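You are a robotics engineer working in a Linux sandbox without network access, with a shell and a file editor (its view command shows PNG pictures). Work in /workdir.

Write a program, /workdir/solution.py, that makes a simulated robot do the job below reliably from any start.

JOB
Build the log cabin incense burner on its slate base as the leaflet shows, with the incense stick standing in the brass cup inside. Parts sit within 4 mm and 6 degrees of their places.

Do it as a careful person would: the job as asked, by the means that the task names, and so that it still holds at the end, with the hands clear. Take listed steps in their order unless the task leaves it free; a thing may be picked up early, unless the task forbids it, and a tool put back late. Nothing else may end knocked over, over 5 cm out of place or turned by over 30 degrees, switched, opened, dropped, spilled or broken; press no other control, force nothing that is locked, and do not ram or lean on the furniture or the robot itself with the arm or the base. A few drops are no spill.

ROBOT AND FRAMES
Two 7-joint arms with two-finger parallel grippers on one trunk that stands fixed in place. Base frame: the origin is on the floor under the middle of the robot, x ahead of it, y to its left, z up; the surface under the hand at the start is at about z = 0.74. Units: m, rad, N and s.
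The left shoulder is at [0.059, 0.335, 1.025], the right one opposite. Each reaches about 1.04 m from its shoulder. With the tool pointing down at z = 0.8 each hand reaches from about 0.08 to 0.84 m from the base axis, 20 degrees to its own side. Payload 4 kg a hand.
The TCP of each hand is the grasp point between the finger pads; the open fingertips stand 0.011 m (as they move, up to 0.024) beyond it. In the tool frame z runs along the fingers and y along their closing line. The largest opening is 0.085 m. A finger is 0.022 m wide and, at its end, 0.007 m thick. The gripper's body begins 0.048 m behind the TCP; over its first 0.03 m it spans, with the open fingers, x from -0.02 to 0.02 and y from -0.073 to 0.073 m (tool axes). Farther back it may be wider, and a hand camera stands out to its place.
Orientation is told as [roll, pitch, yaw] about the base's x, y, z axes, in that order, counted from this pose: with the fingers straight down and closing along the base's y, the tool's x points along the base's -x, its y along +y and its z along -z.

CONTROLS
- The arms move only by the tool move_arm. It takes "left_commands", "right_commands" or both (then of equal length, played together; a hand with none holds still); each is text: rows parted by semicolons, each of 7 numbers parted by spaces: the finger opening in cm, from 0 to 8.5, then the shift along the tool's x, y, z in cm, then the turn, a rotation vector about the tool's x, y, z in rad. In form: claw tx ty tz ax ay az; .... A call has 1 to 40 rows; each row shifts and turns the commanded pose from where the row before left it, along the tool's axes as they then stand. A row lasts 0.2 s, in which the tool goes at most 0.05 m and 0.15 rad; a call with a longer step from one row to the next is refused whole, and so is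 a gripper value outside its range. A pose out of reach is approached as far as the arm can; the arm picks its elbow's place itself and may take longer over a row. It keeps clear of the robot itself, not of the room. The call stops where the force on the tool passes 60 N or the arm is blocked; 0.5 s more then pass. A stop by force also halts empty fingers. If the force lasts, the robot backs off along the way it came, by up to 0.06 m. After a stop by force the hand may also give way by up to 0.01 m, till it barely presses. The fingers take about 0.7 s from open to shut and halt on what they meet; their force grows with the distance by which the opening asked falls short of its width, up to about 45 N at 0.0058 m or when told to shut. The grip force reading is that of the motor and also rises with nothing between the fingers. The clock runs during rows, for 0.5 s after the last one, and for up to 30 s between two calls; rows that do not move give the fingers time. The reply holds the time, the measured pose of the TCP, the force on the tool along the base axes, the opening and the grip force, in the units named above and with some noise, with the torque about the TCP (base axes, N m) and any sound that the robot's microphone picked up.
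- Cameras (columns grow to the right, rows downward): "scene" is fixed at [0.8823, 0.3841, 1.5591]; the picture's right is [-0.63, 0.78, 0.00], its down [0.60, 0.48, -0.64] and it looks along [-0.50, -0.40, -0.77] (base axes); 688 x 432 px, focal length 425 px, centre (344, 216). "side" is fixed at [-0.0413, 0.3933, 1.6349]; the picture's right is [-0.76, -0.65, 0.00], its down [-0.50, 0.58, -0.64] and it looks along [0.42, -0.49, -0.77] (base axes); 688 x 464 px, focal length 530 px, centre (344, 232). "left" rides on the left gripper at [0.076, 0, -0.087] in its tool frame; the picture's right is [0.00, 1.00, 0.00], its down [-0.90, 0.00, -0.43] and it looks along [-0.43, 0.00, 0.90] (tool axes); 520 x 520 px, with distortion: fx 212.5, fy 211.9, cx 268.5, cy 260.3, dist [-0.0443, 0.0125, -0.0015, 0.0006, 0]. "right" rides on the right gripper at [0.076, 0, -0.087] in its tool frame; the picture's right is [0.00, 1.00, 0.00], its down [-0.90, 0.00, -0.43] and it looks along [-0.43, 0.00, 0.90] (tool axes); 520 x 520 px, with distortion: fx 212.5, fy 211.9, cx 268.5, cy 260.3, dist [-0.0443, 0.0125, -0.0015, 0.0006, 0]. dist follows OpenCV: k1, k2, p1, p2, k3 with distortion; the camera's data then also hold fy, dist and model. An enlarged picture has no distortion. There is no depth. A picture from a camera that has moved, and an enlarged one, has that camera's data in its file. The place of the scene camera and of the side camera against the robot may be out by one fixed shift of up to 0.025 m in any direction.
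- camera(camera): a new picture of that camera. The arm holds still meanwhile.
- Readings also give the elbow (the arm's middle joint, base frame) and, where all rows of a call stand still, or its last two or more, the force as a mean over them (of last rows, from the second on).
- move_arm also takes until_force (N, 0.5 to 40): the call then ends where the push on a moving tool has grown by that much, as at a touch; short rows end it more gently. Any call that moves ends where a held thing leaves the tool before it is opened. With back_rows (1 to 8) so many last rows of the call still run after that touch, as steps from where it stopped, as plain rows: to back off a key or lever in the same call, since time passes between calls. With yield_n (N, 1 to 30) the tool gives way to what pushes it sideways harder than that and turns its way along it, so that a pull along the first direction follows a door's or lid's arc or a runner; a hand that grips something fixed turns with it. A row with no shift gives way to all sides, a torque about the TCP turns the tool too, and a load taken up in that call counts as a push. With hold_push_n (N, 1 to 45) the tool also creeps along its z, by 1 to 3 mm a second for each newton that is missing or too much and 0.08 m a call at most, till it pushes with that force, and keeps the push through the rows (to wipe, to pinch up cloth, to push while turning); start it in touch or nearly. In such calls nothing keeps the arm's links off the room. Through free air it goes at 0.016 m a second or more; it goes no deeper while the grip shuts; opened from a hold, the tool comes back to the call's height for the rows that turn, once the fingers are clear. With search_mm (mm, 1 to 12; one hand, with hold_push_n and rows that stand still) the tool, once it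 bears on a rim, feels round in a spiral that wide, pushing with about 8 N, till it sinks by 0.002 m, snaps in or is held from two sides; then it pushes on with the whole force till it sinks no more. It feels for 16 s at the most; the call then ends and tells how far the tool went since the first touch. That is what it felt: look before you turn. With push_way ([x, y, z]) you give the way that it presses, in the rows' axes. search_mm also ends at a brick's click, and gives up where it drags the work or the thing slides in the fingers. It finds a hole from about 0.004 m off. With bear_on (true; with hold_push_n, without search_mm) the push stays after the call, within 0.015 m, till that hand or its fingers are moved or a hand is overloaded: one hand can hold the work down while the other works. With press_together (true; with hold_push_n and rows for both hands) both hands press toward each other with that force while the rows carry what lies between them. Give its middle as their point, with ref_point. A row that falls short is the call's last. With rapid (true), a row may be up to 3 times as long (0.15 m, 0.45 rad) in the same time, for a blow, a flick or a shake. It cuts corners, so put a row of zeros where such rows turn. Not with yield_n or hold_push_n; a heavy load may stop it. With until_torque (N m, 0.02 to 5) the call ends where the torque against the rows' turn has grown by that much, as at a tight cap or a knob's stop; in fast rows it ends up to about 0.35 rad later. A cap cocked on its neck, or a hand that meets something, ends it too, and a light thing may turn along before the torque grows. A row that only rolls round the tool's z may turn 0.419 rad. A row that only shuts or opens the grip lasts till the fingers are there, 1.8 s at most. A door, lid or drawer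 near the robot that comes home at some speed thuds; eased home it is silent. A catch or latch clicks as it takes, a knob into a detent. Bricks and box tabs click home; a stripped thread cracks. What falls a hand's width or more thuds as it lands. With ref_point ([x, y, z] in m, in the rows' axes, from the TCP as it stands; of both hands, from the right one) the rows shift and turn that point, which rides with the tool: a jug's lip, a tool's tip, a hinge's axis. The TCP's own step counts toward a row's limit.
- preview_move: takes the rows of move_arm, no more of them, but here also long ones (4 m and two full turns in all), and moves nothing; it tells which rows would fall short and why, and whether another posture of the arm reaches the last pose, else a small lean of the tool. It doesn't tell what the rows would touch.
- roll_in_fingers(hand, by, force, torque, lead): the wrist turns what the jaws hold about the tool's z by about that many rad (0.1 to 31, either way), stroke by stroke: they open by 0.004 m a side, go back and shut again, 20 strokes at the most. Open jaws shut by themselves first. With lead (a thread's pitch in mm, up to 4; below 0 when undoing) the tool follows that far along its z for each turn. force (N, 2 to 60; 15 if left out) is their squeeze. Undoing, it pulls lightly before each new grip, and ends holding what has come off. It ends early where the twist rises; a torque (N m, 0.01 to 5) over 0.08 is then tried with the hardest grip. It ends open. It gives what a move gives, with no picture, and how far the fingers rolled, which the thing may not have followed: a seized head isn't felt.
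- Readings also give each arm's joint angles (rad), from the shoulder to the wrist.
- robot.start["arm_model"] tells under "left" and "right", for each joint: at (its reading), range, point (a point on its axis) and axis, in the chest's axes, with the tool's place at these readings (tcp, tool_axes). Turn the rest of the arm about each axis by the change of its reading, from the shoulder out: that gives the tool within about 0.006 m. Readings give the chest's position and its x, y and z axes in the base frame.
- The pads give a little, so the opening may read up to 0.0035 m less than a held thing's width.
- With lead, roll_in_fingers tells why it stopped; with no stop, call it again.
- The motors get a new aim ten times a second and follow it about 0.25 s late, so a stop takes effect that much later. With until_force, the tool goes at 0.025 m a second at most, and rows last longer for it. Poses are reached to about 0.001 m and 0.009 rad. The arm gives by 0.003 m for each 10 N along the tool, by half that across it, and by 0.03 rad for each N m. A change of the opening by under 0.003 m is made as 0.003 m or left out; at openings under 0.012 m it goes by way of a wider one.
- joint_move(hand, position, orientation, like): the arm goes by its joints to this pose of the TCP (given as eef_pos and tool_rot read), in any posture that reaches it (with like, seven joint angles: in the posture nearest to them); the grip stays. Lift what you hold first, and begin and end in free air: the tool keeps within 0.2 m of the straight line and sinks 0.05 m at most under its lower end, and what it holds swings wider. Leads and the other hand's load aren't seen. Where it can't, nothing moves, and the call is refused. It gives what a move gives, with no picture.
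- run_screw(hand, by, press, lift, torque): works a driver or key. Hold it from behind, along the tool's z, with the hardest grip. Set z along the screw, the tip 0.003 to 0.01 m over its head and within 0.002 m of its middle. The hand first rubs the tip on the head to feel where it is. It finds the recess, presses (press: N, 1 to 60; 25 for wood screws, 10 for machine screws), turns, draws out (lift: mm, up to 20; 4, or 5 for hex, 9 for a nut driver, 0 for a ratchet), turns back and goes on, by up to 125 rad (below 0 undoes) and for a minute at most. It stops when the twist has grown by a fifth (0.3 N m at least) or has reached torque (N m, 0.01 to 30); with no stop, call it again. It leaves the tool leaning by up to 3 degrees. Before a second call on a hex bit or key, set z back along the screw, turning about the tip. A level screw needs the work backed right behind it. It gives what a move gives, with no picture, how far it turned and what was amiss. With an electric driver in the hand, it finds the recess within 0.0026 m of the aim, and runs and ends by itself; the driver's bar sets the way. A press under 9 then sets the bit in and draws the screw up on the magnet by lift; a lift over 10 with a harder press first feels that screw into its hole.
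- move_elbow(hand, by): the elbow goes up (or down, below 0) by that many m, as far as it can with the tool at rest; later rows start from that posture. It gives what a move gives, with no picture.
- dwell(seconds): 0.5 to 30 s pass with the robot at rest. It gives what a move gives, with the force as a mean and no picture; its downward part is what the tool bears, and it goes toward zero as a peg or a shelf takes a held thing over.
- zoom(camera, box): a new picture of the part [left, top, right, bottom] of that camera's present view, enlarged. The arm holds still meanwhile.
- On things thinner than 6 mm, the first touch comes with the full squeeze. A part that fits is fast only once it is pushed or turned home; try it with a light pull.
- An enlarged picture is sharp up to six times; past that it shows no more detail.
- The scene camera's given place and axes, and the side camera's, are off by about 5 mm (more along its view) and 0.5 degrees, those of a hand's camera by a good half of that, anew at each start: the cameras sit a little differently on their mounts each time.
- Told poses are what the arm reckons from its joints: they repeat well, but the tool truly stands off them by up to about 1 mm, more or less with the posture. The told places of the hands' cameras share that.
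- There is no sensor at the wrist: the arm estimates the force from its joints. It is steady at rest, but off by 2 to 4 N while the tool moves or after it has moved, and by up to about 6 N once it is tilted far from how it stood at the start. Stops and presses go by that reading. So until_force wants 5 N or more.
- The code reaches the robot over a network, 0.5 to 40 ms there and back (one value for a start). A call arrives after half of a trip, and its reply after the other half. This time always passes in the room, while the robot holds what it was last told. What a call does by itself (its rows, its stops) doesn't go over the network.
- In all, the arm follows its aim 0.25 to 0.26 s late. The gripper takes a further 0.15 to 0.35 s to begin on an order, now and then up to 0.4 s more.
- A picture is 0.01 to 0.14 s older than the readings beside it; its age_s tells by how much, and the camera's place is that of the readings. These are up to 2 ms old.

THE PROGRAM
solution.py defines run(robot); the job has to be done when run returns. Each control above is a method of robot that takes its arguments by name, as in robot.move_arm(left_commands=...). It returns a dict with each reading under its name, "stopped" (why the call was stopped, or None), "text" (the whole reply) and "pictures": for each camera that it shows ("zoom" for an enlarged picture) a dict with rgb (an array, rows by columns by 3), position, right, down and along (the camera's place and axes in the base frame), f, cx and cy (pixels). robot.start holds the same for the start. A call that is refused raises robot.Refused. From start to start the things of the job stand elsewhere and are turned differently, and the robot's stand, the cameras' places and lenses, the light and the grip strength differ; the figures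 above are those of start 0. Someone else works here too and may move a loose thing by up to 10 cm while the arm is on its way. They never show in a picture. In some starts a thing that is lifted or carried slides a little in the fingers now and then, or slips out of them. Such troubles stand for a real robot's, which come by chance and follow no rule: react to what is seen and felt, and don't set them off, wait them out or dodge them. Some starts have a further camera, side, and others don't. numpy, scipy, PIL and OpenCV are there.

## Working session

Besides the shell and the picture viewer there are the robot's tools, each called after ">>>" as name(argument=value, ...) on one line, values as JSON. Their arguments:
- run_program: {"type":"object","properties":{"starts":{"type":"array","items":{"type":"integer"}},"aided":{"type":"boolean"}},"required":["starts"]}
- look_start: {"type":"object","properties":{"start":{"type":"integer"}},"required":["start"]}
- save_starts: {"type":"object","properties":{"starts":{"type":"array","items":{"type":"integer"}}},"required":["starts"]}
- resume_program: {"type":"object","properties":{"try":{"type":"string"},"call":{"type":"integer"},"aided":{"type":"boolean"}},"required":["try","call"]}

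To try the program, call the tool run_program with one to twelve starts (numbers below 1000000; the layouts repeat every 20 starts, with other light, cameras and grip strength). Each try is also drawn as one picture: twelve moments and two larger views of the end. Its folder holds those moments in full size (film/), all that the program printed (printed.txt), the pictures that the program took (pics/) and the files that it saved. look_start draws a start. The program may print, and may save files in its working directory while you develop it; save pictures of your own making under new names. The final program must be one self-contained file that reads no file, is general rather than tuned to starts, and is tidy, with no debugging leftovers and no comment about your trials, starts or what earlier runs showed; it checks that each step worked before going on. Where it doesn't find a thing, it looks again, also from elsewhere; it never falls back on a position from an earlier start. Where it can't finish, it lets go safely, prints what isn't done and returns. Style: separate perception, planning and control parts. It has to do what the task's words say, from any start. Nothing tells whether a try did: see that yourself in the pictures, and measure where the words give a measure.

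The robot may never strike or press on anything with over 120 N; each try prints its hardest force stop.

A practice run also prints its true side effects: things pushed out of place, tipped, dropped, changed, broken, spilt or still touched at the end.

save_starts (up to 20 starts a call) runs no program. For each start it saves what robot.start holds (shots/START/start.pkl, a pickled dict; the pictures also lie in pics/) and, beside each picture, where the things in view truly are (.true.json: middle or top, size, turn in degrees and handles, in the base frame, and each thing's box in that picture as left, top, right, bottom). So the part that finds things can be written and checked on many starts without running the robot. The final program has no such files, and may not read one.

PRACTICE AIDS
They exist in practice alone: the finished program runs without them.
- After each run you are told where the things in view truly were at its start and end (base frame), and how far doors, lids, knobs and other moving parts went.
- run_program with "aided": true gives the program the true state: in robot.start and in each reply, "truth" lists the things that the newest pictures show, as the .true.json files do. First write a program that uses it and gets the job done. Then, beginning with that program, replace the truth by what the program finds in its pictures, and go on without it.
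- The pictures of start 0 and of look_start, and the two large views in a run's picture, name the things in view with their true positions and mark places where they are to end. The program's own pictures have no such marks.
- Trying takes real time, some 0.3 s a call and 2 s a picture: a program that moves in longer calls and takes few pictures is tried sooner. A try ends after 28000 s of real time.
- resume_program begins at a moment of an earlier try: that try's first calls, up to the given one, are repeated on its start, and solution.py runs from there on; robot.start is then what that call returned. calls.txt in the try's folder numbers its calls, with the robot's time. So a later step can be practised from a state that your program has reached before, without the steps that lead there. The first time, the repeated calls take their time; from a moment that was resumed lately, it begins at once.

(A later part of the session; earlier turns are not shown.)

View /tmp/m.png

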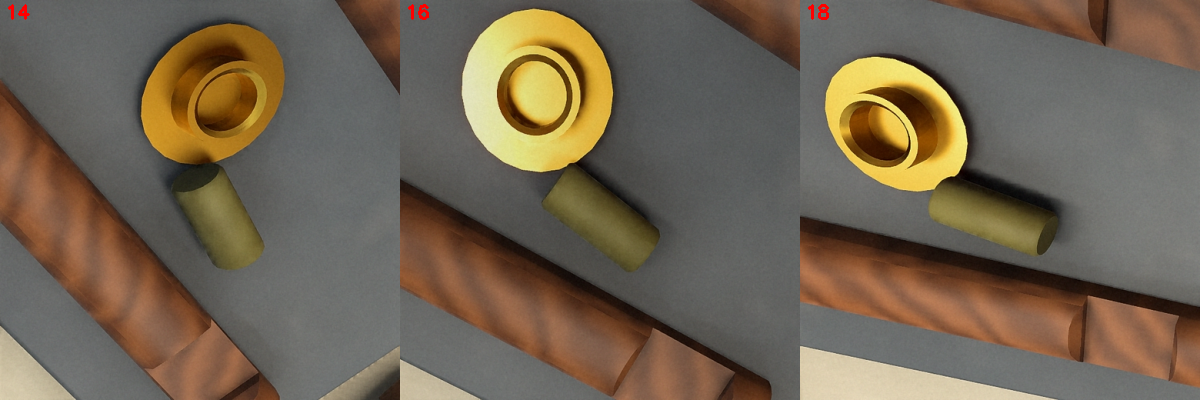

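```bash
cd /workdir && ls && wc -l src/*.py && cat build.sh && cat src/00_head.py src/05_materials.py src/10_geometry.py src/20_kit.py
```

```text
all.txt
bench
bench.py
bench2.py
body.py
build.sh
close0.pkl
close1.pkl
col.pkl
col2.pkl
col3.pkl
dev.py
devlib.py
devtail.py
dims.pkl
lay.py
m1.png
m2.png
meas.py
measstate.pkl
mkresume.py
mock.py
mock_events.py
mockrun
mont.py
pics
record.py
resume.pkl
runs
shots
show.py
solution.py
src
src_v1
src_v2
src_v3
src_v4
start0
sub.py
t1.py
t10.py
t11.py
t12.py
t13.py
t14.py
t15.py
t16.py
t17.py
t18.py
t19.py
t2.py
t20.py
t21.py
t22.py
t23.py
t24.py
t25.py
t26.py
t27.py
t28.py
t3.py
t30.py
t31.py
t32.py
t33.py
t34.py
t35.py
t36.py
t37.py
t38.py
t39.py
t4.py
t40.py
t41.py
t5.py
t6.py
t7.py
t8.py
t9.py
v.py
x_drop.py
x_hand.py
x_resume.py
x_survey.py
x_trace.py
    13 src/00_head.py
     3 src/05_materials.py
   158 src/10_geometry.py
   158 src/20_kit.py
   155 src/30_pictures.py
   146 src/40_fit.py
   185 src/50_search.py
   138 src/52_strays.py
    77 src/60_reach.py
   101 src/62_scene.py
    99 src/64_grips.py
   202 src/66_plan.py
    41 src/68_paths.py
   169 src/70_control.py
   196 src/75_lookout.py
   243 src/80_job.py
  2084 total
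#!/bin/bash
# build.sh            -> final program;  build.sh x.py -> dev program with logging wrapper and x.py's overrides
cd /workdir
if [ -z "$1" ]; then cat src/*.py > solution.py; else (cat src/*.py | sed 's/^def run(robot)/def main(robot)/'; cat devtail.py; echo; cat "$@") > solution.py; fi
python3 -c "import ast;ast.parse(open('solution.py').read())" && wc -l solution.py
"""Builds the log cabin incense burner on its slate base."""

import collections
import contextlib
import functools
import itertools

import cv2
import numpy as np
from scipy import ndimage
from scipy.spatial import ConvexHull
from scipy.spatial.transform import Rotation

TABLE, WOOD, SLATE, GREEN, RED, OLIVE, STONE, BRASS, BLACK, FLOOR = range(10)


# ---------------------------------------------------------------------------
# Geometry: poses and solids made of convex pieces
# ---------------------------------------------------------------------------

MM = 0.001
UP = np.array([0.0, 0.0, 1.0])


def pose(position=(0, 0, 0), rotation=None):
    T = np.eye(4)
    T[:3, 3] = position
    if rotation is not None:
        T[:3, :3] = rotation
    return T


def turn(vector):
    return Rotation.from_rotvec(np.asarray(vector, float)).as_matrix()


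def turn_vector(rotation):
    return Rotation.from_matrix(rotation).as_rotvec()


def about(axis, degrees):
    """A pure turn about the x, y or z axis."""
    return pose(rotation=turn(np.eye(3)["xyz".index(axis)] * np.radians(degrees)))


def inverse(T):
    return pose(-T[:3, :3].T @ T[:3, 3], T[:3, :3].T)


def apply(T, points):
    return np.asarray(points) @ T[:3, :3].T + T[:3, 3]


def shifted(T, shift):
    return pose(T[:3, 3] + shift, T[:3, :3])


def nudged(T, step):
    """T shifted by step[:3] and turned about its own origin by step[3:]."""
    return pose(T[:3, 3] + step[:3], turn(step[3:]) @ T[:3, :3])


def between(A, B, share):
    change = turn_vector(B[:3, :3] @ A[:3, :3].T)
    return nudged(A, share * np.r_[B[:3, 3] - A[:3, 3], change])


def distance(A, B):
    return float(np.linalg.norm(A[:3, 3] - B[:3, 3]))


def angle(A, B):
    return float(np.arccos(np.clip((np.sum(A[:3, :3] * B[:3, :3]) - 1) / 2, -1, 1)))


def wrap(a):
    return (a + np.pi) % (2 * np.pi) - np.pi


def unit(v):
    return v / np.maximum(np.linalg.norm(v, axis=-1, keepdims=True), 1e-12)


class Convex:
    """The convex hull of some points (given in mm), with its faces and true edges."""

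    def __init__(self, points, material):
        self.points = np.asarray(points, float) * MM
        self.material = material
        hull = ConvexHull(self.points)
        _, first = np.unique(np.round(hull.equations, 5) + 0.0, axis=0, return_index=True)
        self.planes = hull.equations[first]
        self.triangles = hull.simplices
        ends, faces = [], []
        for i, corners in enumerate(hull.simplices):
            for k, j in enumerate(hull.neighbors[i]):
                normals = hull.equations[[i, j], :3]
                if i < j and normals[0] @ normals[1] < 0.9998:
                    ends.append(np.delete(corners, k))
                    faces.append(normals)
        self.edge_ends = np.array(ends)
        self.edge_faces = np.array(faces)


class Solid:
    """A rigid thing: the union of convex pieces."""

    def __init__(self, pieces):
        self.pieces = pieces
        self.points = np.vstack([p.points for p in pieces])
        self.low, self.high = self.points.min(0), self.points.max(0)
        self.middle = (self.low + self.high) / 2
        self.radius = np.linalg.norm(self.points - self.middle, axis=1).max()
        self.edges = np.vstack([p.points[p.edge_ends] for p in pieces])
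        self.edge_faces = np.vstack([p.edge_faces for p in pieces])
        self.materials = np.array([p.material for p in pieces])
        most = max(len(p.planes) for p in pieces)
        self.planes = np.array([np.resize(p.planes, (most, 4)) for p in pieces])

    def cast(self, origin, rays):
        """Depth, face normal and material where rays from one origin first meet the solid."""
        depth = np.full(len(rays), np.inf)
        normal = np.zeros((len(rays), 3))
        material = np.full(len(rays), TABLE)
        bounds = (np.array([self.low, self.high]) - origin)[:, None] / np.where(rays == 0, 1e-9, rays)
        near = bounds.max(0).min(1) > np.maximum(bounds.min(0).max(1), 0)
        if not near.any():
            return depth, normal, material
        height = self.planes[..., :3] @ origin + self.planes[..., 3]
        slope = np.tensordot(rays[near], self.planes[..., :3], (1, 2))
        slope[np.abs(slope) < 1e-9] = 1e-9
        reach = -height / slope
        entries = np.where(slope < 0, reach, -np.inf)
        enter = entries.max(2)
        leave = np.where(slope > 0, reach, np.inf).min(2)
        enter[(enter > leave) | (enter < 0)] = np.inf
        rows, piece = np.arange(len(enter)), enter.argmin(1)
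        depth[near] = enter[rows, piece]
        normal[near] = self.planes[piece, entries[rows, piece].argmax(1), :3]
        material[near] = np.where(np.isfinite(depth[near]), self.materials[piece], TABLE)
        return depth, normal, material

    def clearance(self, points):
        """A lower bound of each point's distance from the solid; below zero inside it."""
        height = np.tensordot(points, self.planes[..., :3], (1, 2)) + self.planes[..., 3]
        return height.max(2).min(1)

    def skin(self, spacing):
        """Points that cover the surface about evenly."""
        points = []
        for piece in self.pieces:
            for a, b, c in piece.points[piece.triangles]:
                n = int(max(np.linalg.norm([b - a, c - a, c - b], axis=1)) / spacing) + 1
                i, j = np.triu_indices(n + 1)
                points.append(a + np.outer((j - i) / n, b - a) + np.outer(i / n, c - a))
        points = np.vstack(points)
        points = points[self.clearance(points) > -0.5 * MM]
        _, first = np.unique(np.round(points / spacing), axis=0, return_index=True)
        return np.vstack([points[first], self.points[ConvexHull(self.points).vertices]])


def cast_all(bodies, origin, rays):
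    """Casts rays at (solid, pose) pairs; also tells which of them each ray met (-1: none)."""
    depth = np.full(len(rays), np.inf)
    normal = np.zeros((len(rays), 3))
    material = np.full(len(rays), TABLE)
    which = np.full(len(rays), -1)
    for k, (solid, T) in enumerate(bodies):
        R = T[:3, :3]
        d, n, m = solid.cast((origin - T[:3, 3]) @ R, rays @ R)
        nearer = d < depth
        depth[nearer], material[nearer], which[nearer] = d[nearer], m[nearer], k
        normal[nearer] = n[nearer] @ R.T
    return depth, normal, material, which


# ---------------------------------------------------------------------------
# The kit and the hand: shapes in mm
# ---------------------------------------------------------------------------

TABLE_TOP = 0.74
SLATE_TOP = 16.0
COURSE = 13.0
SHORT_WALL, LONG_WALL = 70.0, 50.0


def box(xs, ys, zs):
    return list(itertools.product(xs, ys, zs))


def both(half):
    return -half, half


def ring(radius, z, sides=20):
    return [(radius * np.cos(a), radius * np.sin(a), z) for a in np.arange(sides) * 2 * np.pi / sides]


def log_pieces(half_length, notch_at, middle=(0, 0, 0), floor=-13.0):
    """A log with a rounded square section and a chamfered notch above and below at each end."""
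    def section(x, half_height=13.0, scale=1.0):
        a = np.arange(24) * np.pi / 12
        z = np.clip(13 * np.sign(np.sin(a)) * np.abs(np.sin(a)) ** 0.81, max(floor, -half_height), half_height)
        y = 13 * np.sign(np.round(np.cos(a), 6)) * np.maximum(1 - np.abs(z / 13) ** 2.47, 0) ** 0.405
        return np.c_[np.full(24, x), y * scale, z * scale] + middle

    inner, outer = notch_at - 13.6, notch_at + 13.6
    hulls = [[section(x, 6.9) for x in both(half_length - 1)],
             [section(x, 9.5) for x in both(inner)] + [section(x) for x in both(inner - 2.6)]]
    for s in (-1, 1):
        hulls.append([section(s * outer, 9.5), section(s * (outer + 2.6)),
                      section(s * (half_length - 0.8)), section(s * half_length, scale=0.94)])
    return [Convex(np.vstack(h), WOOD) for h in hulls]


def base_pieces():
    pieces = [Convex(box(both(115), (-112, 84.6), (0, 14.8)) + box(both(114.3), (-111.3, 83.9), (SLATE_TOP,)), SLATE),
              Convex(ring(15, 15) + ring(19.1, 19.2), BRASS),
              Convex(ring(10.8, 15) + ring(10.8, 26.8), BRASS),
              Convex(box(both(29.9), (-102.9, -96.7), (15, 19.4)) + box(both(28.4), (-101.4, -98.2), (20.9,)), STONE)]
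    for s in (-1, 1):
        pieces += log_pieces(97, SHORT_WALL, (0, s * LONG_WALL, SLATE_TOP), floor=-1.0)
        pieces.append(Convex(box((s * 23.2, s * 29.9), (-98, -64.7), (15, 19.4))
                             + box((s * 24.7, s * 28.4), (-98, -66.2), (20.9,)), STONE))
    return pieces


def gable_pieces():
    y = both(13)
    pieces = [Convex(box(both(74), y, (6.5, 15)) + box(both(5.5), y, (63,)), WOOD),
              Convex(box(both(36.3), y, (2, 8)) + box(both(34.3), y, (0,)), WOOD)]
    for s in (-1, 1):
        pieces.append(Convex(box((s * 63.8, s * 74), y, (2, 8)) + box((s * 65.8, s * 74), y, (0,)), WOOD))
    return pieces


def roof_pieces():
    pieces = [Convex(box(both(105), both(7.3), (60, 73.8)), GREEN),
              Convex(box(both(16), both(16), (58.6, 78)) + box(both(16), both(16), (59,)), STONE),
              Convex(box(both(7), both(7), (77, 89.8)) + box(both(5.5), both(5.5), (92,)), BRASS)]
    for s in (-1, 1):
        pieces.append(Convex(box(both(105), (s * 86,), (0, 6.1)) + box(both(105), (0,), (59, 66.2)), GREEN))
        pieces.append(Convex(box(both(16), (s * 16,), (52, 60)) + box(both(16), (s * 4,), (60,)), STONE))
    return pieces


def chimney_pieces():
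    walls = [box(both(16), (s * 7.6, s * 16), (0, 34)) for s in (-1, 1)]
    walls += [box((s * 7.6, s * 16), both(16), (0, 34)) for s in (-1, 1)]
    return [Convex(w, STONE) for w in walls] + [Convex(box(both(7.6), both(7.6), (0.2, 33.8)), BLACK)]


def doorway_pieces():
    return [Convex(box(both(22), both(15), (0.3, 15.4)), WOOD), Convex(box(both(18.9), (6.8, 14.9), (14, 56)), RED)]


def stick_pieces():
    return [Convex(ring(6.3, 0) + ring(7, 0.8) + ring(7, 29.2) + ring(6.3, 30), OLIVE)]


def leaflet_pieces():
    return [Convex(box(both(210), both(96), (0,)) + box(both(210), (56, 58), (265,)), STONE)]


class Kind:
    """A kind of thing: its shape, how many there are, the turns that leave it looking the same, and
    the ways in which it can rest on the table (upright first, then toppled by these turns)."""

    def __init__(self, name, pieces, count=1, folds=1, flips=False, toppled=()):
        self.name, self.count, self.folds = name, count, folds
        self.solid = Solid(pieces)
        self.shape = [(self.solid, np.eye(4))]
        self.skin = self.solid.skin(0.015 if self.solid.radius > 0.2 else 0.006)
        self.hull = Solid([Convex(self.solid.points[ConvexHull(self.solid.points).vertices] / MM, TABLE)])
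        turns = [np.eye(4), *(about(*way) for way in toppled)]
        self.rests = [shifted(T, -apply(T, self.hull.points)[:, 2].min() * UP) for T in turns]
        self.symmetries = [about("z", 360 * k / folds) for k in range(folds)]
        if flips:
            over = pose(self.solid.middle) @ about("x", 180) @ pose(-self.solid.middle)
            self.symmetries += [S @ over for S in self.symmetries]

    def mismatch(self, A, B):
        """How far any point of the thing has to move to get from one pose to the other."""
        points = apply(B, self.hull.points)
        return min(np.linalg.norm(apply(A @ S, self.hull.points) - points, axis=1).max() for S in self.symmetries)


BASE = Kind("slate base", base_pieces())
STICK = Kind("incense stick", stick_pieces(), folds=20, flips=True, toppled=[("x", 90)])
SHORT_LOG = Kind("short log", log_pieces(77, LONG_WALL), count=4, folds=2, flips=True, toppled=[("x", 90), ("x", 45)])
LONG_LOG = Kind("long log", log_pieces(97, SHORT_WALL), count=4, folds=2, flips=True, toppled=[("x", 90), ("x", 45)])
DOORWAY = Kind("doorway", doorway_pieces(), toppled=[("x", -90), ("x", 118), ("y", 94), ("y", -94)])
GABLE = Kind("gable", gable_pieces(), count=2, folds=2, toppled=[("x", 90), ("y", 145)])
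ROOF = Kind("roof", roof_pieces(), folds=2, toppled=[("x", 133)])
CHIMNEY = Kind("chimney", chimney_pieces(), folds=4, flips=True, toppled=[("x", 90)])
LEAFLET = Kind("leaflet", leaflet_pieces())
PARTS = (ROOF, GABLE, LONG_LOG, SHORT_LOG, DOORWAY, CHIMNEY, STICK)
LOGS = (SHORT_LOG, LONG_LOG)


def fingertip(gap):
    """How far the fingertips stand beyond the TCP at this opening: they swing on a link."""
    return 0.024 - 0.05715 + np.sqrt(0.05715 ** 2 - max(gap / 2 - 0.005, 0) ** 2)


@functools.cache
def hand_solid(gap_mm, with_camera=True):
    """The gripper and the wrist in the tool frame."""
    h, t = gap_mm / 2, fingertip(gap_mm * MM) / MM
    hulls = [box(both(21), both(32), (-47,)) + box(both(21), both(40), (-62,)) + ring(40, -80, 8) + ring(42, -140, 8),
             ring(48, -140, 8) + ring(48, -350, 8)]
    for s in (-1, 1):
        def across(*ys):
            return [s * y for y in ys]
        hulls += [box(both(11), across(h, h + 7), (t, t - 38)) + box(both(7.5), across(h + 13.5), (t - 7, t - 38)),
                  box(both(13), across(h + 2, h + 14), (t - 36,)) + box(both(14), across(h + 1, h + 14), (t - 50,))
                  + box(both(14), across(h + 32), (t - 44, t - 58)),
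                  box(both(19), across(h + 1, h + 14), (t - 48,)) + box(both(19), across(6, 20), (-82,)),
                  box(both(14), across(h + 22, h + 34), (t - 52,)) + box(both(14), across(36, h / 2 + 58), (-78, -92))]
    if with_camera:
        hulls += [box((58, 104), both(20), (-122, -72)) + box((35,), both(20), (-135, -110)),
                  box((40, 90), both(48), (-185, -148)), box((-60, -30), both(19), (-132, -86))]
    return Solid([Convex(points, BLACK) for points in hulls])


Hand = collections.namedtuple("Hand", "solid skin")


@functools.cache
def hand_kind(gap_mm):
    """A hand as a thing that is in the other hand's way."""
    return Hand(hand_solid(gap_mm), hand_solid(gap_mm).skin(0.008))
```

```bash
cd /workdir && cat src/60_reach.py src/62_scene.py src/64_grips.py
```

```text
# ---------------------------------------------------------------------------
# Planning: what an arm can reach
# ---------------------------------------------------------------------------

FINGERS_DOWN = np.diag([-1.0, 1.0, -1.0])
NEAREST, FARTHEST = 0.275, 0.722
MOST_TWIST = 2.8


def tool_rotation(heading, lean=(0, 0, 0)):
    """Fingers down with the camera's side towards `heading`, then leant by a turn vector."""
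    return turn(lean) @ turn((heading - np.pi) * UP) @ FINGERS_DOWN


def heading_and_lean(T):
    axis = np.cross(-UP, T[:3, 2])
    lean = unit(axis) * np.arctan2(np.linalg.norm(axis), -T[2, 2])
    x = turn(-lean) @ T[:3, 0]
    return np.arctan2(x[1], x[0]), lean


class Reach:
    """An elbow-up model of one arm; its methods take one tool pose or a stack of them."""

    def __init__(self, start, side):
        model = start["arm_model"][side]
        shoulder, elbow, wrist = np.array(model["point"])[[1, 3, 5]]
        self.shoulder = np.array(start["chest position"]) + shoulder @ np.array(start["chest axes"])
        self.upper, self.fore = np.linalg.norm(elbow - shoulder), np.linalg.norm(wrist - elbow)
        self.hand = np.linalg.norm(model["tcp"] - wrist)
        self.twist_sign = -np.sign(model["axis"][6][2])

    def wrist(self, T):
        return T[..., :3, 3] - self.hand * T[..., :3, 2] - self.shoulder

    def bearing(self, T):
        wrist = self.wrist(T)
        return np.arctan2(wrist[..., 1], wrist[..., 0])

    def posture(self, T):
        """The wrist's distance from the shoulder, its bend and its twist."""
        wrist, x, z = self.wrist(T), T[..., :3, 0], T[..., :3, 2]
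        span = np.linalg.norm(wrist, axis=-1)
        out = unit(wrist)
        up = unit(UP - out * out[..., 2:])
        cosine = np.clip((span ** 2 + self.fore ** 2 - self.upper ** 2) / (2 * span * self.fore), -1, 1)[..., None]
        forearm = cosine * out - np.sqrt(1 - cosine ** 2) * up
        hinge = unit(np.cross(forearm, z))
        bend = np.arccos(np.clip((forearm * z).sum(-1), -1, 1))
        bend = np.where((hinge * np.cross(UP, out)).sum(-1) > 0, bend, -bend)
        return span, bend, np.arctan2(-(x * hinge).sum(-1), (x * np.cross(z, hinge)).sum(-1))

    def strain(self, T):
        """Zero for an easy pose, rising towards the joints' ends, infinite beyond them."""
        span, bend, twist = self.posture(T)
        margins = np.array([(FARTHEST - span) / 0.04, (span - NEAREST) / 0.06, (bend - 0.25) / 0.35,
                            (1.95 - bend) / 0.2, (MOST_TWIST - np.abs(twist)) / 0.6])
        return np.where(margins.min(0) < 0, np.inf, 1.5 * (np.maximum(1 - margins, 0) ** 2).sum(0))

    def pulled_in(self, T):
        """The pose moved level, towards or away from the shoulder, till the wrist is within reach."""
        wrist = self.wrist(T)
        level = np.hypot(*wrist[:2])
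        limits = np.sqrt(np.maximum(np.array([NEAREST + 0.01, FARTHEST - 0.003]) ** 2 - wrist[2] ** 2, 0.2 ** 2))
        return shifted(T, np.r_[wrist[:2], 0] * (np.clip(level, *limits) / level - 1))

    def sweep(self, start, twist, goal):
        """Poses from start, where the wrist has this twist, to goal, turning the way the wrist can."""
        (heading0, lean0), (heading1, lean1) = heading_and_lean(start), heading_and_lean(goal)
        about_right = self.bearing(goal) - self.bearing(start) - (self.posture(goal)[2] - twist)
        swing = about_right + wrap(heading1 - heading0 - about_right)
        count = int(max(distance(start, goal) / 0.046, np.hypot(swing, np.linalg.norm(lean1 - lean0)) / 0.14)) + 1
        return [pose(start[:3, 3] + s * (goal[:3, 3] - start[:3, 3]),
                     tool_rotation(heading0 + s * swing, lean0 + s * (lean1 - lean0)))
                for s in np.linspace(0, 1, count + 1)]


# ---------------------------------------------------------------------------
# Planning: the leaflet's steps and the state of the table
# ---------------------------------------------------------------------------

SEATED = 0.0035


class Slot:
    """A part's place on the base, and the offset from which it is let down (mm, degrees)."""

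    def __init__(self, kind, x, y, z, turned=0, entry=(0, 0, 20)):
        self.kind = kind
        self.place = pose(np.array([x, y, z]) * MM) @ about("z", turned)
        self.entry = np.array(entry) * MM


def course(number):
    height = SLATE_TOP + number * COURSE
    if number % 2:
        return [Slot(SHORT_LOG, x, 0, height, 90) for x in both(SHORT_WALL)]
    return [Slot(LONG_LOG, 0, y, height) for y in both(LONG_WALL)]


STEPS = [[Slot(STICK, 0, 0, 18.5, entry=(0, 0, 15))],
         course(1), course(2), course(3), course(4),
         [Slot(DOORWAY, 0, -80.7, SLATE_TOP, entry=(0, -3, 12))],
         [Slot(GABLE, x, 0, SLATE_TOP + 4 * COURSE, 90) for x in both(SHORT_WALL)],
         [Slot(ROOF, 0, 0, 76.0, entry=(0, 0, 22))],
         [Slot(CHIMNEY, 0, 0, 76.0 + 78)]]
SLOTS = [slot for step in STEPS for slot in step]


def cloud_of(finds):
    return np.vstack([np.empty((0, 3))] + [apply(find.pose, find.kind.skin) for find in finds])


class Scene:
    """What is believed to stand where."""

    def __init__(self):
        self.table = WORK_AREA
        self.base = None
        self.built = []
        self.loose = []

    def cabin(self):
        """The base and what is built on it, as one rigid shape."""
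        return BASE.shape + [(slot.kind.solid, slot.place) for slot in self.built]

    def finds(self, without=()):
        cabin = [] if self.base is None else [Find(BASE, self.base)]
        cabin += [Find(slot.kind, self.base @ slot.place) for slot in self.built]
        return cabin + [find for find in self.loose if not any(find is other for other in without)]

    def cloud(self, without=()):
        return cloud_of(self.finds(without))

    def add(self, find):
        """Notes a find: as built if it sits in a slot, else as loose."""
        for slot in SLOTS:
            if slot.kind is find.kind and find.kind.mismatch(self.base @ slot.place, find.pose) < SEATED:
                return self.built.append(slot) if slot not in self.built else None
        return self.loose.append(find)

    def remove(self, find):
        self.loose = [other for other in self.loose if other is not find]

    def loose_of(self, kind):
        return [find for find in self.loose if find.kind is kind]

    def missing(self):
        """The kinds of which a part is not accounted for."""
        kinds = [thing.kind for thing in self.built + self.loose]
        return [kind for kind in PARTS if kinds.count(kind) < kind.count]

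    def open_slots(self):
        """The empty slots of the first step that is not done."""
        steps = ([slot for slot in step if slot not in self.built] for step in STEPS)
        return next((step for step in steps if step), [])

    def places(self, kind):
        """Where parts of this kind are still to go."""
        return [self.base @ slot.place for slot in SLOTS if slot.kind is kind and slot not in self.built]

    def exposed(self):
        """The built parts that nothing holds down or hides."""
        def covered(slot):
            roofed = any(other.kind is ROOF for other in self.built) and slot.kind not in (ROOF, CHIMNEY)
            return roofed or slot.kind in LOGS and any(
                other.kind is GABLE or other.kind in LOGS and other.place[2, 3] > slot.place[2, 3] for other in self.built)
        return [slot for slot in self.built if not covered(slot)]

    def in_the_way(self):
        """The loose parts that lie on the base or lean on the cabin, the highest first."""
        def over_base(find):
            flat = apply(inverse(self.base) @ find.pose, find.kind.skin)[:, :2]
            return ((flat > BASE.solid.low[:2]) & (flat < BASE.solid.high[:2])).all(1).any()
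        strays = [find for find in self.loose if find.rest is None and over_base(find)]
        return sorted(strays, key=lambda find: -apply(find.pose, find.kind.solid.middle)[2])


# ---------------------------------------------------------------------------
# Planning: ways to hold a part, and the room that the hand needs
# ---------------------------------------------------------------------------

# For an upright part: where the pads take it (mm), their turn from closing along y, the width
# there, and how far below that point the fingers may reach.
GRIP_SPOTS = {STICK: ((0, 0, 22), 0, 14, 9), SHORT_LOG: ((0, 0, 0), 0, 26, 8.5), LONG_LOG: ((0, 0, 0), 0, 26, 8.5),
              DOORWAY: ((0, 4, 46), 90, 37.8, 12), GABLE: ((0, 0, 40), 0, 26, 13), ROOF: ((0, 0, 68), 0, 32, 10),
              CHIMNEY: ((0, 0, 20), 0, 32, 12)}
LEANS = (0, 12, -12, 24, -24, 36)
# How the tool may lean (degrees) or stand off (mm) sideways, along the fingers' closing line.
SIDEWAYS = ((0, 0), (0, 2.5), (0, -2.5), (5, 0), (-5, 0), (10, 0), (-10, 0), (16, 0), (-16, 0))

# For a part that lies anyhow: where it can be pinched (mm), along which of its axes, and the width there.
CLOSING = {"x": about("z", 90), "y": np.eye(4), "z": about("x", 90), "y+z": about("x", 45), "y-z": about("x", -45),
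           "slope": about("x", 55.3)}
LOG_FLATS = (("y", 26), ("z", 26), ("y+z", 27.6), ("y-z", 27.6))
PINCHES = {STICK: [((0, 0, 21), "y", 14), ((0, 0, 15), "z", 30)],
           SHORT_LOG: [((x, 0, 0), *flats) for x in (0, 22, 68) for flats in LOG_FLATS],
           LONG_LOG: [((x, 0, 0), *flats) for x in (0, 22, 42, 88) for flats in LOG_FLATS],
           DOORWAY: [((0, 10.8, 40), "x", 37.8), ((0, 0, 8), "x", 44), ((0, 10.8, 40), "y", 8.1), ((0, 0, 8), "y", 30)],
           GABLE: [((x, 0, z), "y", 26) for x, z in ((0, 40), (0, 14), (32, 26), (48, 20))] + [((0, 0, 31.5), "z", 63)],
           ROOF: [((0, 0, 68), "y", 32), ((0, 0, 84), "x", 14)] + [((x, 71, 13.5), "slope", 5.2) for x in (-30, 0, 30)],
           CHIMNEY: [((0, 0, 17), "y", 32), ((0, 0, 17), "z", 34)]}
# Where on the pad the pinch falls (mm from its middle line and from its tip), and what that costs.
PAD_SPOTS = ((0, 8.5, 0.0), (0, 4.5, 0.8), (7.5, 3.2, 1.5), (-7.5, 3.2, 1.5))
GRASP_ROOM, RELEASE_ROOM = 0.014, 0.008
CLEAR, GRAZING = 0.8 * MM, -1.0 * MM

Load = collections.namedtuple("Load", "kind held width")
Grip = collections.namedtuple("Grip", "load take slack cost")


def clear_of_part(kind, tool, width):
    return hand_solid(round(width + 8)).clearance(apply(inverse(tool), kind.skin)).min() > 1.5 * MM


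@functools.cache
def upright_grips(kind):
    """Grips from the part's top. `take` is the tool's pose in the part's frame before the fingers shut;
    where the tool leans or stands off sideways, the part aligns itself as they shut."""
    spot, heading, width, depth = GRIP_SPOTS[kind]
    sideways = SIDEWAYS if kind in (GABLE, *LOGS) else SIDEWAYS[:1]
    grips = []
    for flip, lean in itertools.product((0, 180) if kind.folds == 1 else (0,), np.radians(LEANS)):
        pads = pose(np.array(spot) * MM, tool_rotation(np.radians(heading + flip)) @ turn((0, lean, 0)))
        behind = pose((0, 0, (depth - 11 * abs(np.sin(lean))) / np.cos(lean) * MM - fingertip(width * MM)))
        if clear_of_part(kind, pads @ behind, width):
            load = Load(kind, inverse(pads @ behind), width * MM)
            for S, (side, aside) in itertools.product(kind.symmetries, sideways):
                cost = (lean / (0.3 if lean > 0 else 0.16)) ** 2 + (side / 4.6) ** 2 + 0.5 * abs(aside)
                take = S @ pads @ pose((0, aside * MM, 0)) @ about("x", side) @ behind
                grips.append(Grip(load, take, (0.05 if kind is GABLE else 0.01) * np.radians(abs(side)), cost))
    return grips


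@functools.cache
def any_grips(kind, step=10, pad_spots=PAD_SPOTS):
    """Grips from all round the part, so many degrees apart."""
    grips = []
    for (spot, axis, width), flip, degrees, (aside, beyond, cost) in itertools.product(
            PINCHES[kind], (0, 180), range(0, 360, step), pad_spots):
        pads = pose(np.array(spot) * MM) @ CLOSING[axis] @ about("y", degrees) @ about("z", flip)
        tool = pads @ pose((aside * MM, 0, beyond * MM - fingertip(width * MM)))
        if clear_of_part(kind, tool, width):
            load = Load(kind, inverse(tool), width * MM)
            lever = abs(spot[0]) / 50
            grips += [Grip(load, S @ tool, 0.0, cost + lever) for S in kind.symmetries]
    return grips


def room(solid, T, cloud, enough=0.03):
    """How far a solid at this pose stays from the points, up to what is enough."""
    points = apply(inverse(T), cloud)
    near = ((points > solid.low - enough) & (points < solid.high + enough)).all(1)
    return float(solid.clearance(points[near]).min(initial=enough))


def lowest(solid, T):
    """How high over the table the solid's lowest point is."""
    return (T[..., 2, :3] @ solid.points.T).min(-1) + T[..., 2, 3] - TABLE_TOP


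def backed(T, rise):
    """The tool drawn back from a grip by this height, with the fingers staying in their planes."""
    way = UP - T[:3, 1] * T[2, 1]
    return shifted(T, rise * way / max(way[2], 0.5))


def crowding(T, opening, cloud, least=CLEAR):
    """What it costs that the hand comes near to things at this pose and on its way there."""
    hand = hand_solid(round(opening / MM))
    gap = 0.007 if lowest(hand, T) > least + MM else least
    for rise in (0, 0.02, 0.045):
        if gap > least:
            gap = min(gap, room(hand, backed(T, rise), cloud, 0.007))
    return 6 * (1 - gap / 0.007) ** 2 if gap > least else np.inf
```

```bash
cd /workdir && cat src/66_plan.py src/68_paths.py
```

```text
# ---------------------------------------------------------------------------
# Planning: where to take a part and where to put it
# ---------------------------------------------------------------------------

# How steeply the fingers have to point down: when a grip is chosen, and at the least once the part is held.
STEEP_ENOUGH, STEEP_LIMIT = -0.6, -0.5
Pick = collections.namedtuple("Pick", "arm part grip opening cost")
Seat = collections.namedtuple("Seat", "slot place cost")


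def pose_costs(arm, poses, steep=STEEP_ENOUGH):
    """How awkward a stack of tool poses is for the arm; those where it came to grief before cost more."""
    raised = poses.copy()
    raised[:, 2, 3] += 0.025
    across = np.maximum(-arm.sign * poses[:, 1, 3] - 0.1, 0)
    cost = np.maximum(arm.reach.strain(poses), arm.reach.strain(raised)) + (across / 0.2) ** 2
    cost += 0.15 * np.abs(arm.reach.posture(poses)[2] - arm.twist)
    for T in arm.setbacks:
        cost += 2 * (np.abs(poses - T) < [0.15, 0.15, 0.15, 0.02]).all((1, 2))
    return np.where(poses[:, 2, 2] < steep, cost, np.inf)


def cheapest(costs, surcharge, tolerance=0.0):
    """The index and total of the option that costs least with its surcharge, which is slow to reckon."""
    best, least = None, np.inf
    for k in np.argsort(costs):
        if costs[k] + tolerance >= least:
            break
        total = costs[k] + surcharge(k, least - costs[k])
        if total < least:
            best, least = k, total
    return best, least


def plan_pick(scene, arms, parts, grips, onward, tolerance=0.0):
    """The easiest way to take one of the parts, or None. `onward(arm, load)` prices what follows."""
    takes = np.array([grip.take for grip in grips])
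    options = list(itertools.product(arms, parts, grips))
    costs = []
    for arm, part in itertools.product(arms, parts):
        poses = part.pose @ takes
        leaning = 0 if part.rest == 0 else (1 + poses[:, 2, 2]) * 4
        costs.append(pose_costs(arm, poses) + [grip.cost for grip in grips] + leaning + 0.6 * arm.parked)
    clouds = {id(part): scene.cloud([part]) for part in parts}
    further, openings = {}, {}

    def surcharge(k, budget):
        arm, part, grip = options[k]
        key, shut = (arm, id(grip.load)), grip.load.width + grip.slack
        if further.get(key, 0) >= budget:
            return np.inf
        cost, openings[k] = min((penalty + crowding(part.pose @ grip.take, opening, clouds[id(part)]), opening)
                                for opening, penalty in ((shut + GRASP_ROOM, 0.0), (shut + RELEASE_ROOM, 0.4)))
        if cost >= budget:
            return np.inf
        if key not in further:
            further[key] = onward(arm, grip.load)
        return further[key] + cost

    best, cost = cheapest(np.concatenate(costs), surcharge, tolerance)
    return None if best is None else Pick(*options[best], openings[best], cost)


def plan_seat(scene, arm, load, slots, cloud, least=CLEAR):
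    """The easiest way to put the load into one of the slots; its cost is infinite if there is none."""
    options = [(slot, slot.place @ S) for slot in slots for S in load.kind.symmetries]
    poses = scene.base @ np.array([place for _, place in options]) @ inverse(load.held)
    best, cost = cheapest(pose_costs(arm, poses),
                          lambda k, _: crowding(poses[k], load.width + RELEASE_ROOM, cloud, least))
    return Seat(*options[best or 0], cost)


def lies(load, rests, drop=0.0, steep=STEEP_LIMIT):
    """The poses in which the load can be let go, the hand staying off the table, from a height of `drop`
    at most; each with its rest's number and a cost, the best first."""
    options = [(number, load.kind.rests[number] @ S) for number in rests for S in load.kind.symmetries]
    poses = pose(TABLE_TOP * UP) @ np.array([lie for _, lie in options]) @ inverse(load.held)
    heights = np.maximum(2 * MM - lowest(hand_solid(round((load.width + RELEASE_ROOM) / MM)), poses), 0)
    costs = 4 * (1 + poses[:, 2, 2]) + 300 * heights
    return [(options[k][0], shifted(options[k][1], heights[k] * UP), costs[k]) for k in np.argsort(costs)
            if poses[k, 2, 2] < steep and heights[k] <= drop]


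def lie_cost(load, rests):
    return min((cost for _, _, cost in lies(load, rests, 0.0, STEEP_ENOUGH)), default=np.inf)


def upright_lies(load):
    return lies(load, [0], 0.002)


def on_table(scene, kind, places, margin):
    """For a stack of poses of a thing: whether it stays this far from the table's edges."""
    corners = places[:, :2, :3] @ kind.hull.points.T + places[:, :2, 3:]
    return (corners.min(2) > scene.table[0] + margin).all(1) & (corners.max(2) < scene.table[1] - margin).all(1)


def plan_landing(scene, arm, load):
    """A find that tells where on the free table to set the load down, upright if that can be; or None."""
    kind, cloud = load.kind, scene.cloud()
    spots = itertools.product(np.arange(0.24, 0.73, 0.03), np.arange(-0.45, 0.46, 0.03), range(0, 360, 30))
    spots = np.array([pose((x, y, TABLE_TOP)) @ about("z", heading) for x, y, heading in spots])
    rests = range(len(kind.rests))
    for number, lie, _ in upright_lies(load)[:1] + lies(load, rests[1:])[:2] + lies(load, rests, 0.025)[:2]:
        places = spots @ lie
        poses = places @ inverse(load.held)
        costs = (pose_costs(arm, poses, STEEP_LIMIT) + 4 * np.linalg.norm(poses[:, :2, 3] - arm.tool[:2, 3], axis=1)
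                 + 6 * np.linalg.norm(poses[:, :2, 3] - [0.45, 0], axis=1))
        if number and kind not in LOGS:
            costs += 2 * np.abs(poses[:, :2, 1] @ arm.tool[:2, 1])

        def surcharge(k, budget):
            gap = room(kind.hull, places[k], cloud, 0.05)
            cost = 60 * (0.05 - gap) if gap > 0.02 else np.inf
            return cost + crowding(poses[k], load.width + GRASP_ROOM, cloud, GRAZING) if cost < budget else np.inf

        best, _ = cheapest(np.where(on_table(scene, kind, places, 0.05), costs, np.inf), surcharge)
        if best is not None:
            return Find(kind, places[best], 1.0, number)
    return None


Push = collections.namedtuple("Push", "arm part start shift")


def plan_push(scene, arms, parts):
    """How to push one of the parts, with shut fingers, to where there is more room round it; or None."""
    pushes, costs = [], []
    for part, quarter, length in itertools.product(parts, range(4), (0.05, 0.12)):
        cloud, points = scene.cloud([part]), apply(part.pose, part.kind.hull.points)
        middle = apply(part.pose, part.kind.solid.middle)
        axis = min(part.pose[:3, :3].T, key=lambda axis: abs(axis[2]))
        heading = np.arctan2(axis[1], axis[0]) + quarter * np.pi / 2
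        way = turn(heading * UP)[:, 0]
        places = np.array([shifted(part.pose, share * length * way) for share in np.linspace(0, 1, 9)])
        gaps = [room(part.kind.solid, place, cloud) for place in places]
        before, after = (np.linalg.norm(cloud[:, :2] - (middle + s * way)[:2], axis=1).min() for s in (0, length))
        if min(gaps) < min(gaps[0], 0) - 2 * MM or not on_table(scene, part.kind, places[-1:], -0.005)[0]:
            continue
        spot = middle - (((middle - points) @ way).max() + 0.021) * way
        spot[2] = max(points[:, 2].min(), TABLE_TOP) + 0.005 + fingertip(0)
        for arm, facing in itertools.product(arms, np.arange(4) * np.pi / 2):
            start = pose(spot, tool_rotation(heading + facing))
            stroke = np.array([shifted(start, share * length * way) for share in np.linspace(0, 1, 7)])
            pushes.append(Push(arm, part, start, (length + 0.008) * way))
            costs.append(pose_costs(arm, stroke).max() + 100 * (before - min(after, 0.05)) + 5 * length
                         + (np.inf if min(room(hand_solid(0), T, cloud) for T in stroke) < CLEAR else 0))
    best, _ = cheapest(np.array(costs), lambda k, _: crowding(pushes[k].start, 0, scene.cloud()))
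    return None if best is None else pushes[best]


MEETINGS = np.array([pose((x, y, TABLE_TOP + z)) @ about("z", heading) for x, y, z, heading in itertools.product(
    (0.38, 0.46, 0.54, 0.62), (0, 0.1, -0.1, 0.2, -0.2), (0.15, 0.2), (0, 25, -25, 50, -50))])
Handover = collections.namedtuple("Handover", "grip pose cost")


def giving_grips(kind):
    return any_grips(kind, 15, PAD_SPOTS[:2])


@functools.cache
def taking_grips(kind):
    """The grips with which the part can be set down upright."""
    grips = [grip._replace(cost=grip.cost + lie_cost(grip.load, [0])) for grip in any_grips(kind, 15, PAD_SPOTS[:1])]
    return [grip for grip in grips if np.isfinite(grip.cost)]


def plan_handover(giver, taker, load, cloud):
    """The grip with which the other hand takes the load over, and the load's pose then; infinite cost if none."""
    kind, holding, grips = load.kind, inverse(load.held), taking_grips(load.kind)
    takes = np.array([grip.take for grip in grips])
    downs = unit(takes[:, :3, 2] + holding[:3, 2])
    spans = takes[:, :3, 3] - holding[:3, 3] - taker.reach.hand * (takes[:, :3, 2] - holding[:3, 2])
    spans -= downs * (spans * downs).sum(1, keepdims=True)
    possible = (downs @ holding[:3, 2] > -STEEP_ENOUGH) & (np.linalg.norm(spans, axis=1) > 0.28)
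    chosen = {}

    def surcharge(k, budget):
        across = taker.sign * unit(spans[k])
        places = MEETINGS @ pose(rotation=np.array([np.cross(downs[k], across), across, -downs[k]]))
        places = places @ pose(-kind.solid.middle)
        costs = pose_costs(giver, places @ holding) + pose_costs(taker, places @ takes[k])
        costs += 10 * (MEETINGS[:, 2, 3] - MEETINGS[0, 2, 3])
        hands = [(holding, load.width + RELEASE_ROOM), (takes[k], grips[k].load.width + GRASP_ROOM)]
        for (tool, opening), (other, gap) in itertools.permutations(hands):
            obstacle = Find(hand_kind(round(gap / MM)), places[0] @ other)
            if costs.min() >= budget or np.isinf(crowding(places[0] @ tool, opening, cloud_of([obstacle]), 6 * MM)):
                return np.inf
        bodies = [(kind.hull, np.eye(4))] + [(hand_solid(round(opening / MM)), tool) for tool, opening in hands]

        def nearness(j, _):
            gap = min(room(solid, places[j] @ local, cloud, 0.1) for solid, local in bodies)
            return 20 * (0.1 - gap) if gap > 0.03 else np.inf

        best, cost = cheapest(costs, nearness)
        chosen[k] = places[best or 0]
        return cost

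    best, cost = cheapest(np.where(possible, [grip.cost for grip in grips], np.inf), surcharge)
    return Handover(grips[best or 0], chosen.get(best), cost)


# ---------------------------------------------------------------------------
# Planning: paths
# ---------------------------------------------------------------------------

EMPTY_HEIGHTS = (0.112, 0.137, 0.162, 0.192, 0.232, 0.282)
LOADED_HEIGHTS = (0.052, 0.07, 0.09, *EMPTY_HEIGHTS)


def view_pose(arm, spot, height, twist, lean=0.0):
    """A tool pose that puts the camera at this height over a spot, as near as the arm can."""
    bearing = np.arctan2(*(np.asarray(spot)[:2] - arm.reach.shoulder[:2])[::-1])
    R = tool_rotation(bearing - twist, lean * np.array([np.sin(bearing), -np.cos(bearing), 0]))
    camera = np.r_[spot[0], spot[1], TABLE_TOP + height]
    return arm.reach.pulled_in(pose(camera - R @ arm.eye.mount[:3, 3], R))


def lifted(reach, T, height, bodies):
    """The pose raised till hand and load are this high over the table, and kept within reach."""
    low = min(lowest(solid, T @ local) for solid, local in bodies)
    return reach.pulled_in(shifted(T, max(height - low, 0) * UP))


def route(arm, goal, cloud):
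    """A path up from where the tool is, over all that stands on the table, to a pose above the goal; or None."""
    bodies = [(hand_solid(round(max(arm.opening, arm.gap) / MM)), np.eye(4))]
    if arm.load:
        bodies.append((arm.load.kind.solid, arm.load.held))
    sweep = arm.reach.sweep(arm.tool, arm.twist, goal)
    best, widest = None, 0.0
    for height in LOADED_HEIGHTS if arm.load else EMPTY_HEIGHTS:
        path = [lifted(arm.reach, T, height, bodies) for T in sweep]
        gap = min(room(solid, T @ local, cloud) for T in path for solid, local in bodies)
        if gap > widest + 0.003:
            best, widest = path, gap
        if gap > 0.02:
            break
    if best and best[0][2, 3] - arm.tool[2, 3] > 0.035:
        best.insert(0, arm.reach.pulled_in(shifted(arm.tool, 0.03 * UP)))
    return best
```

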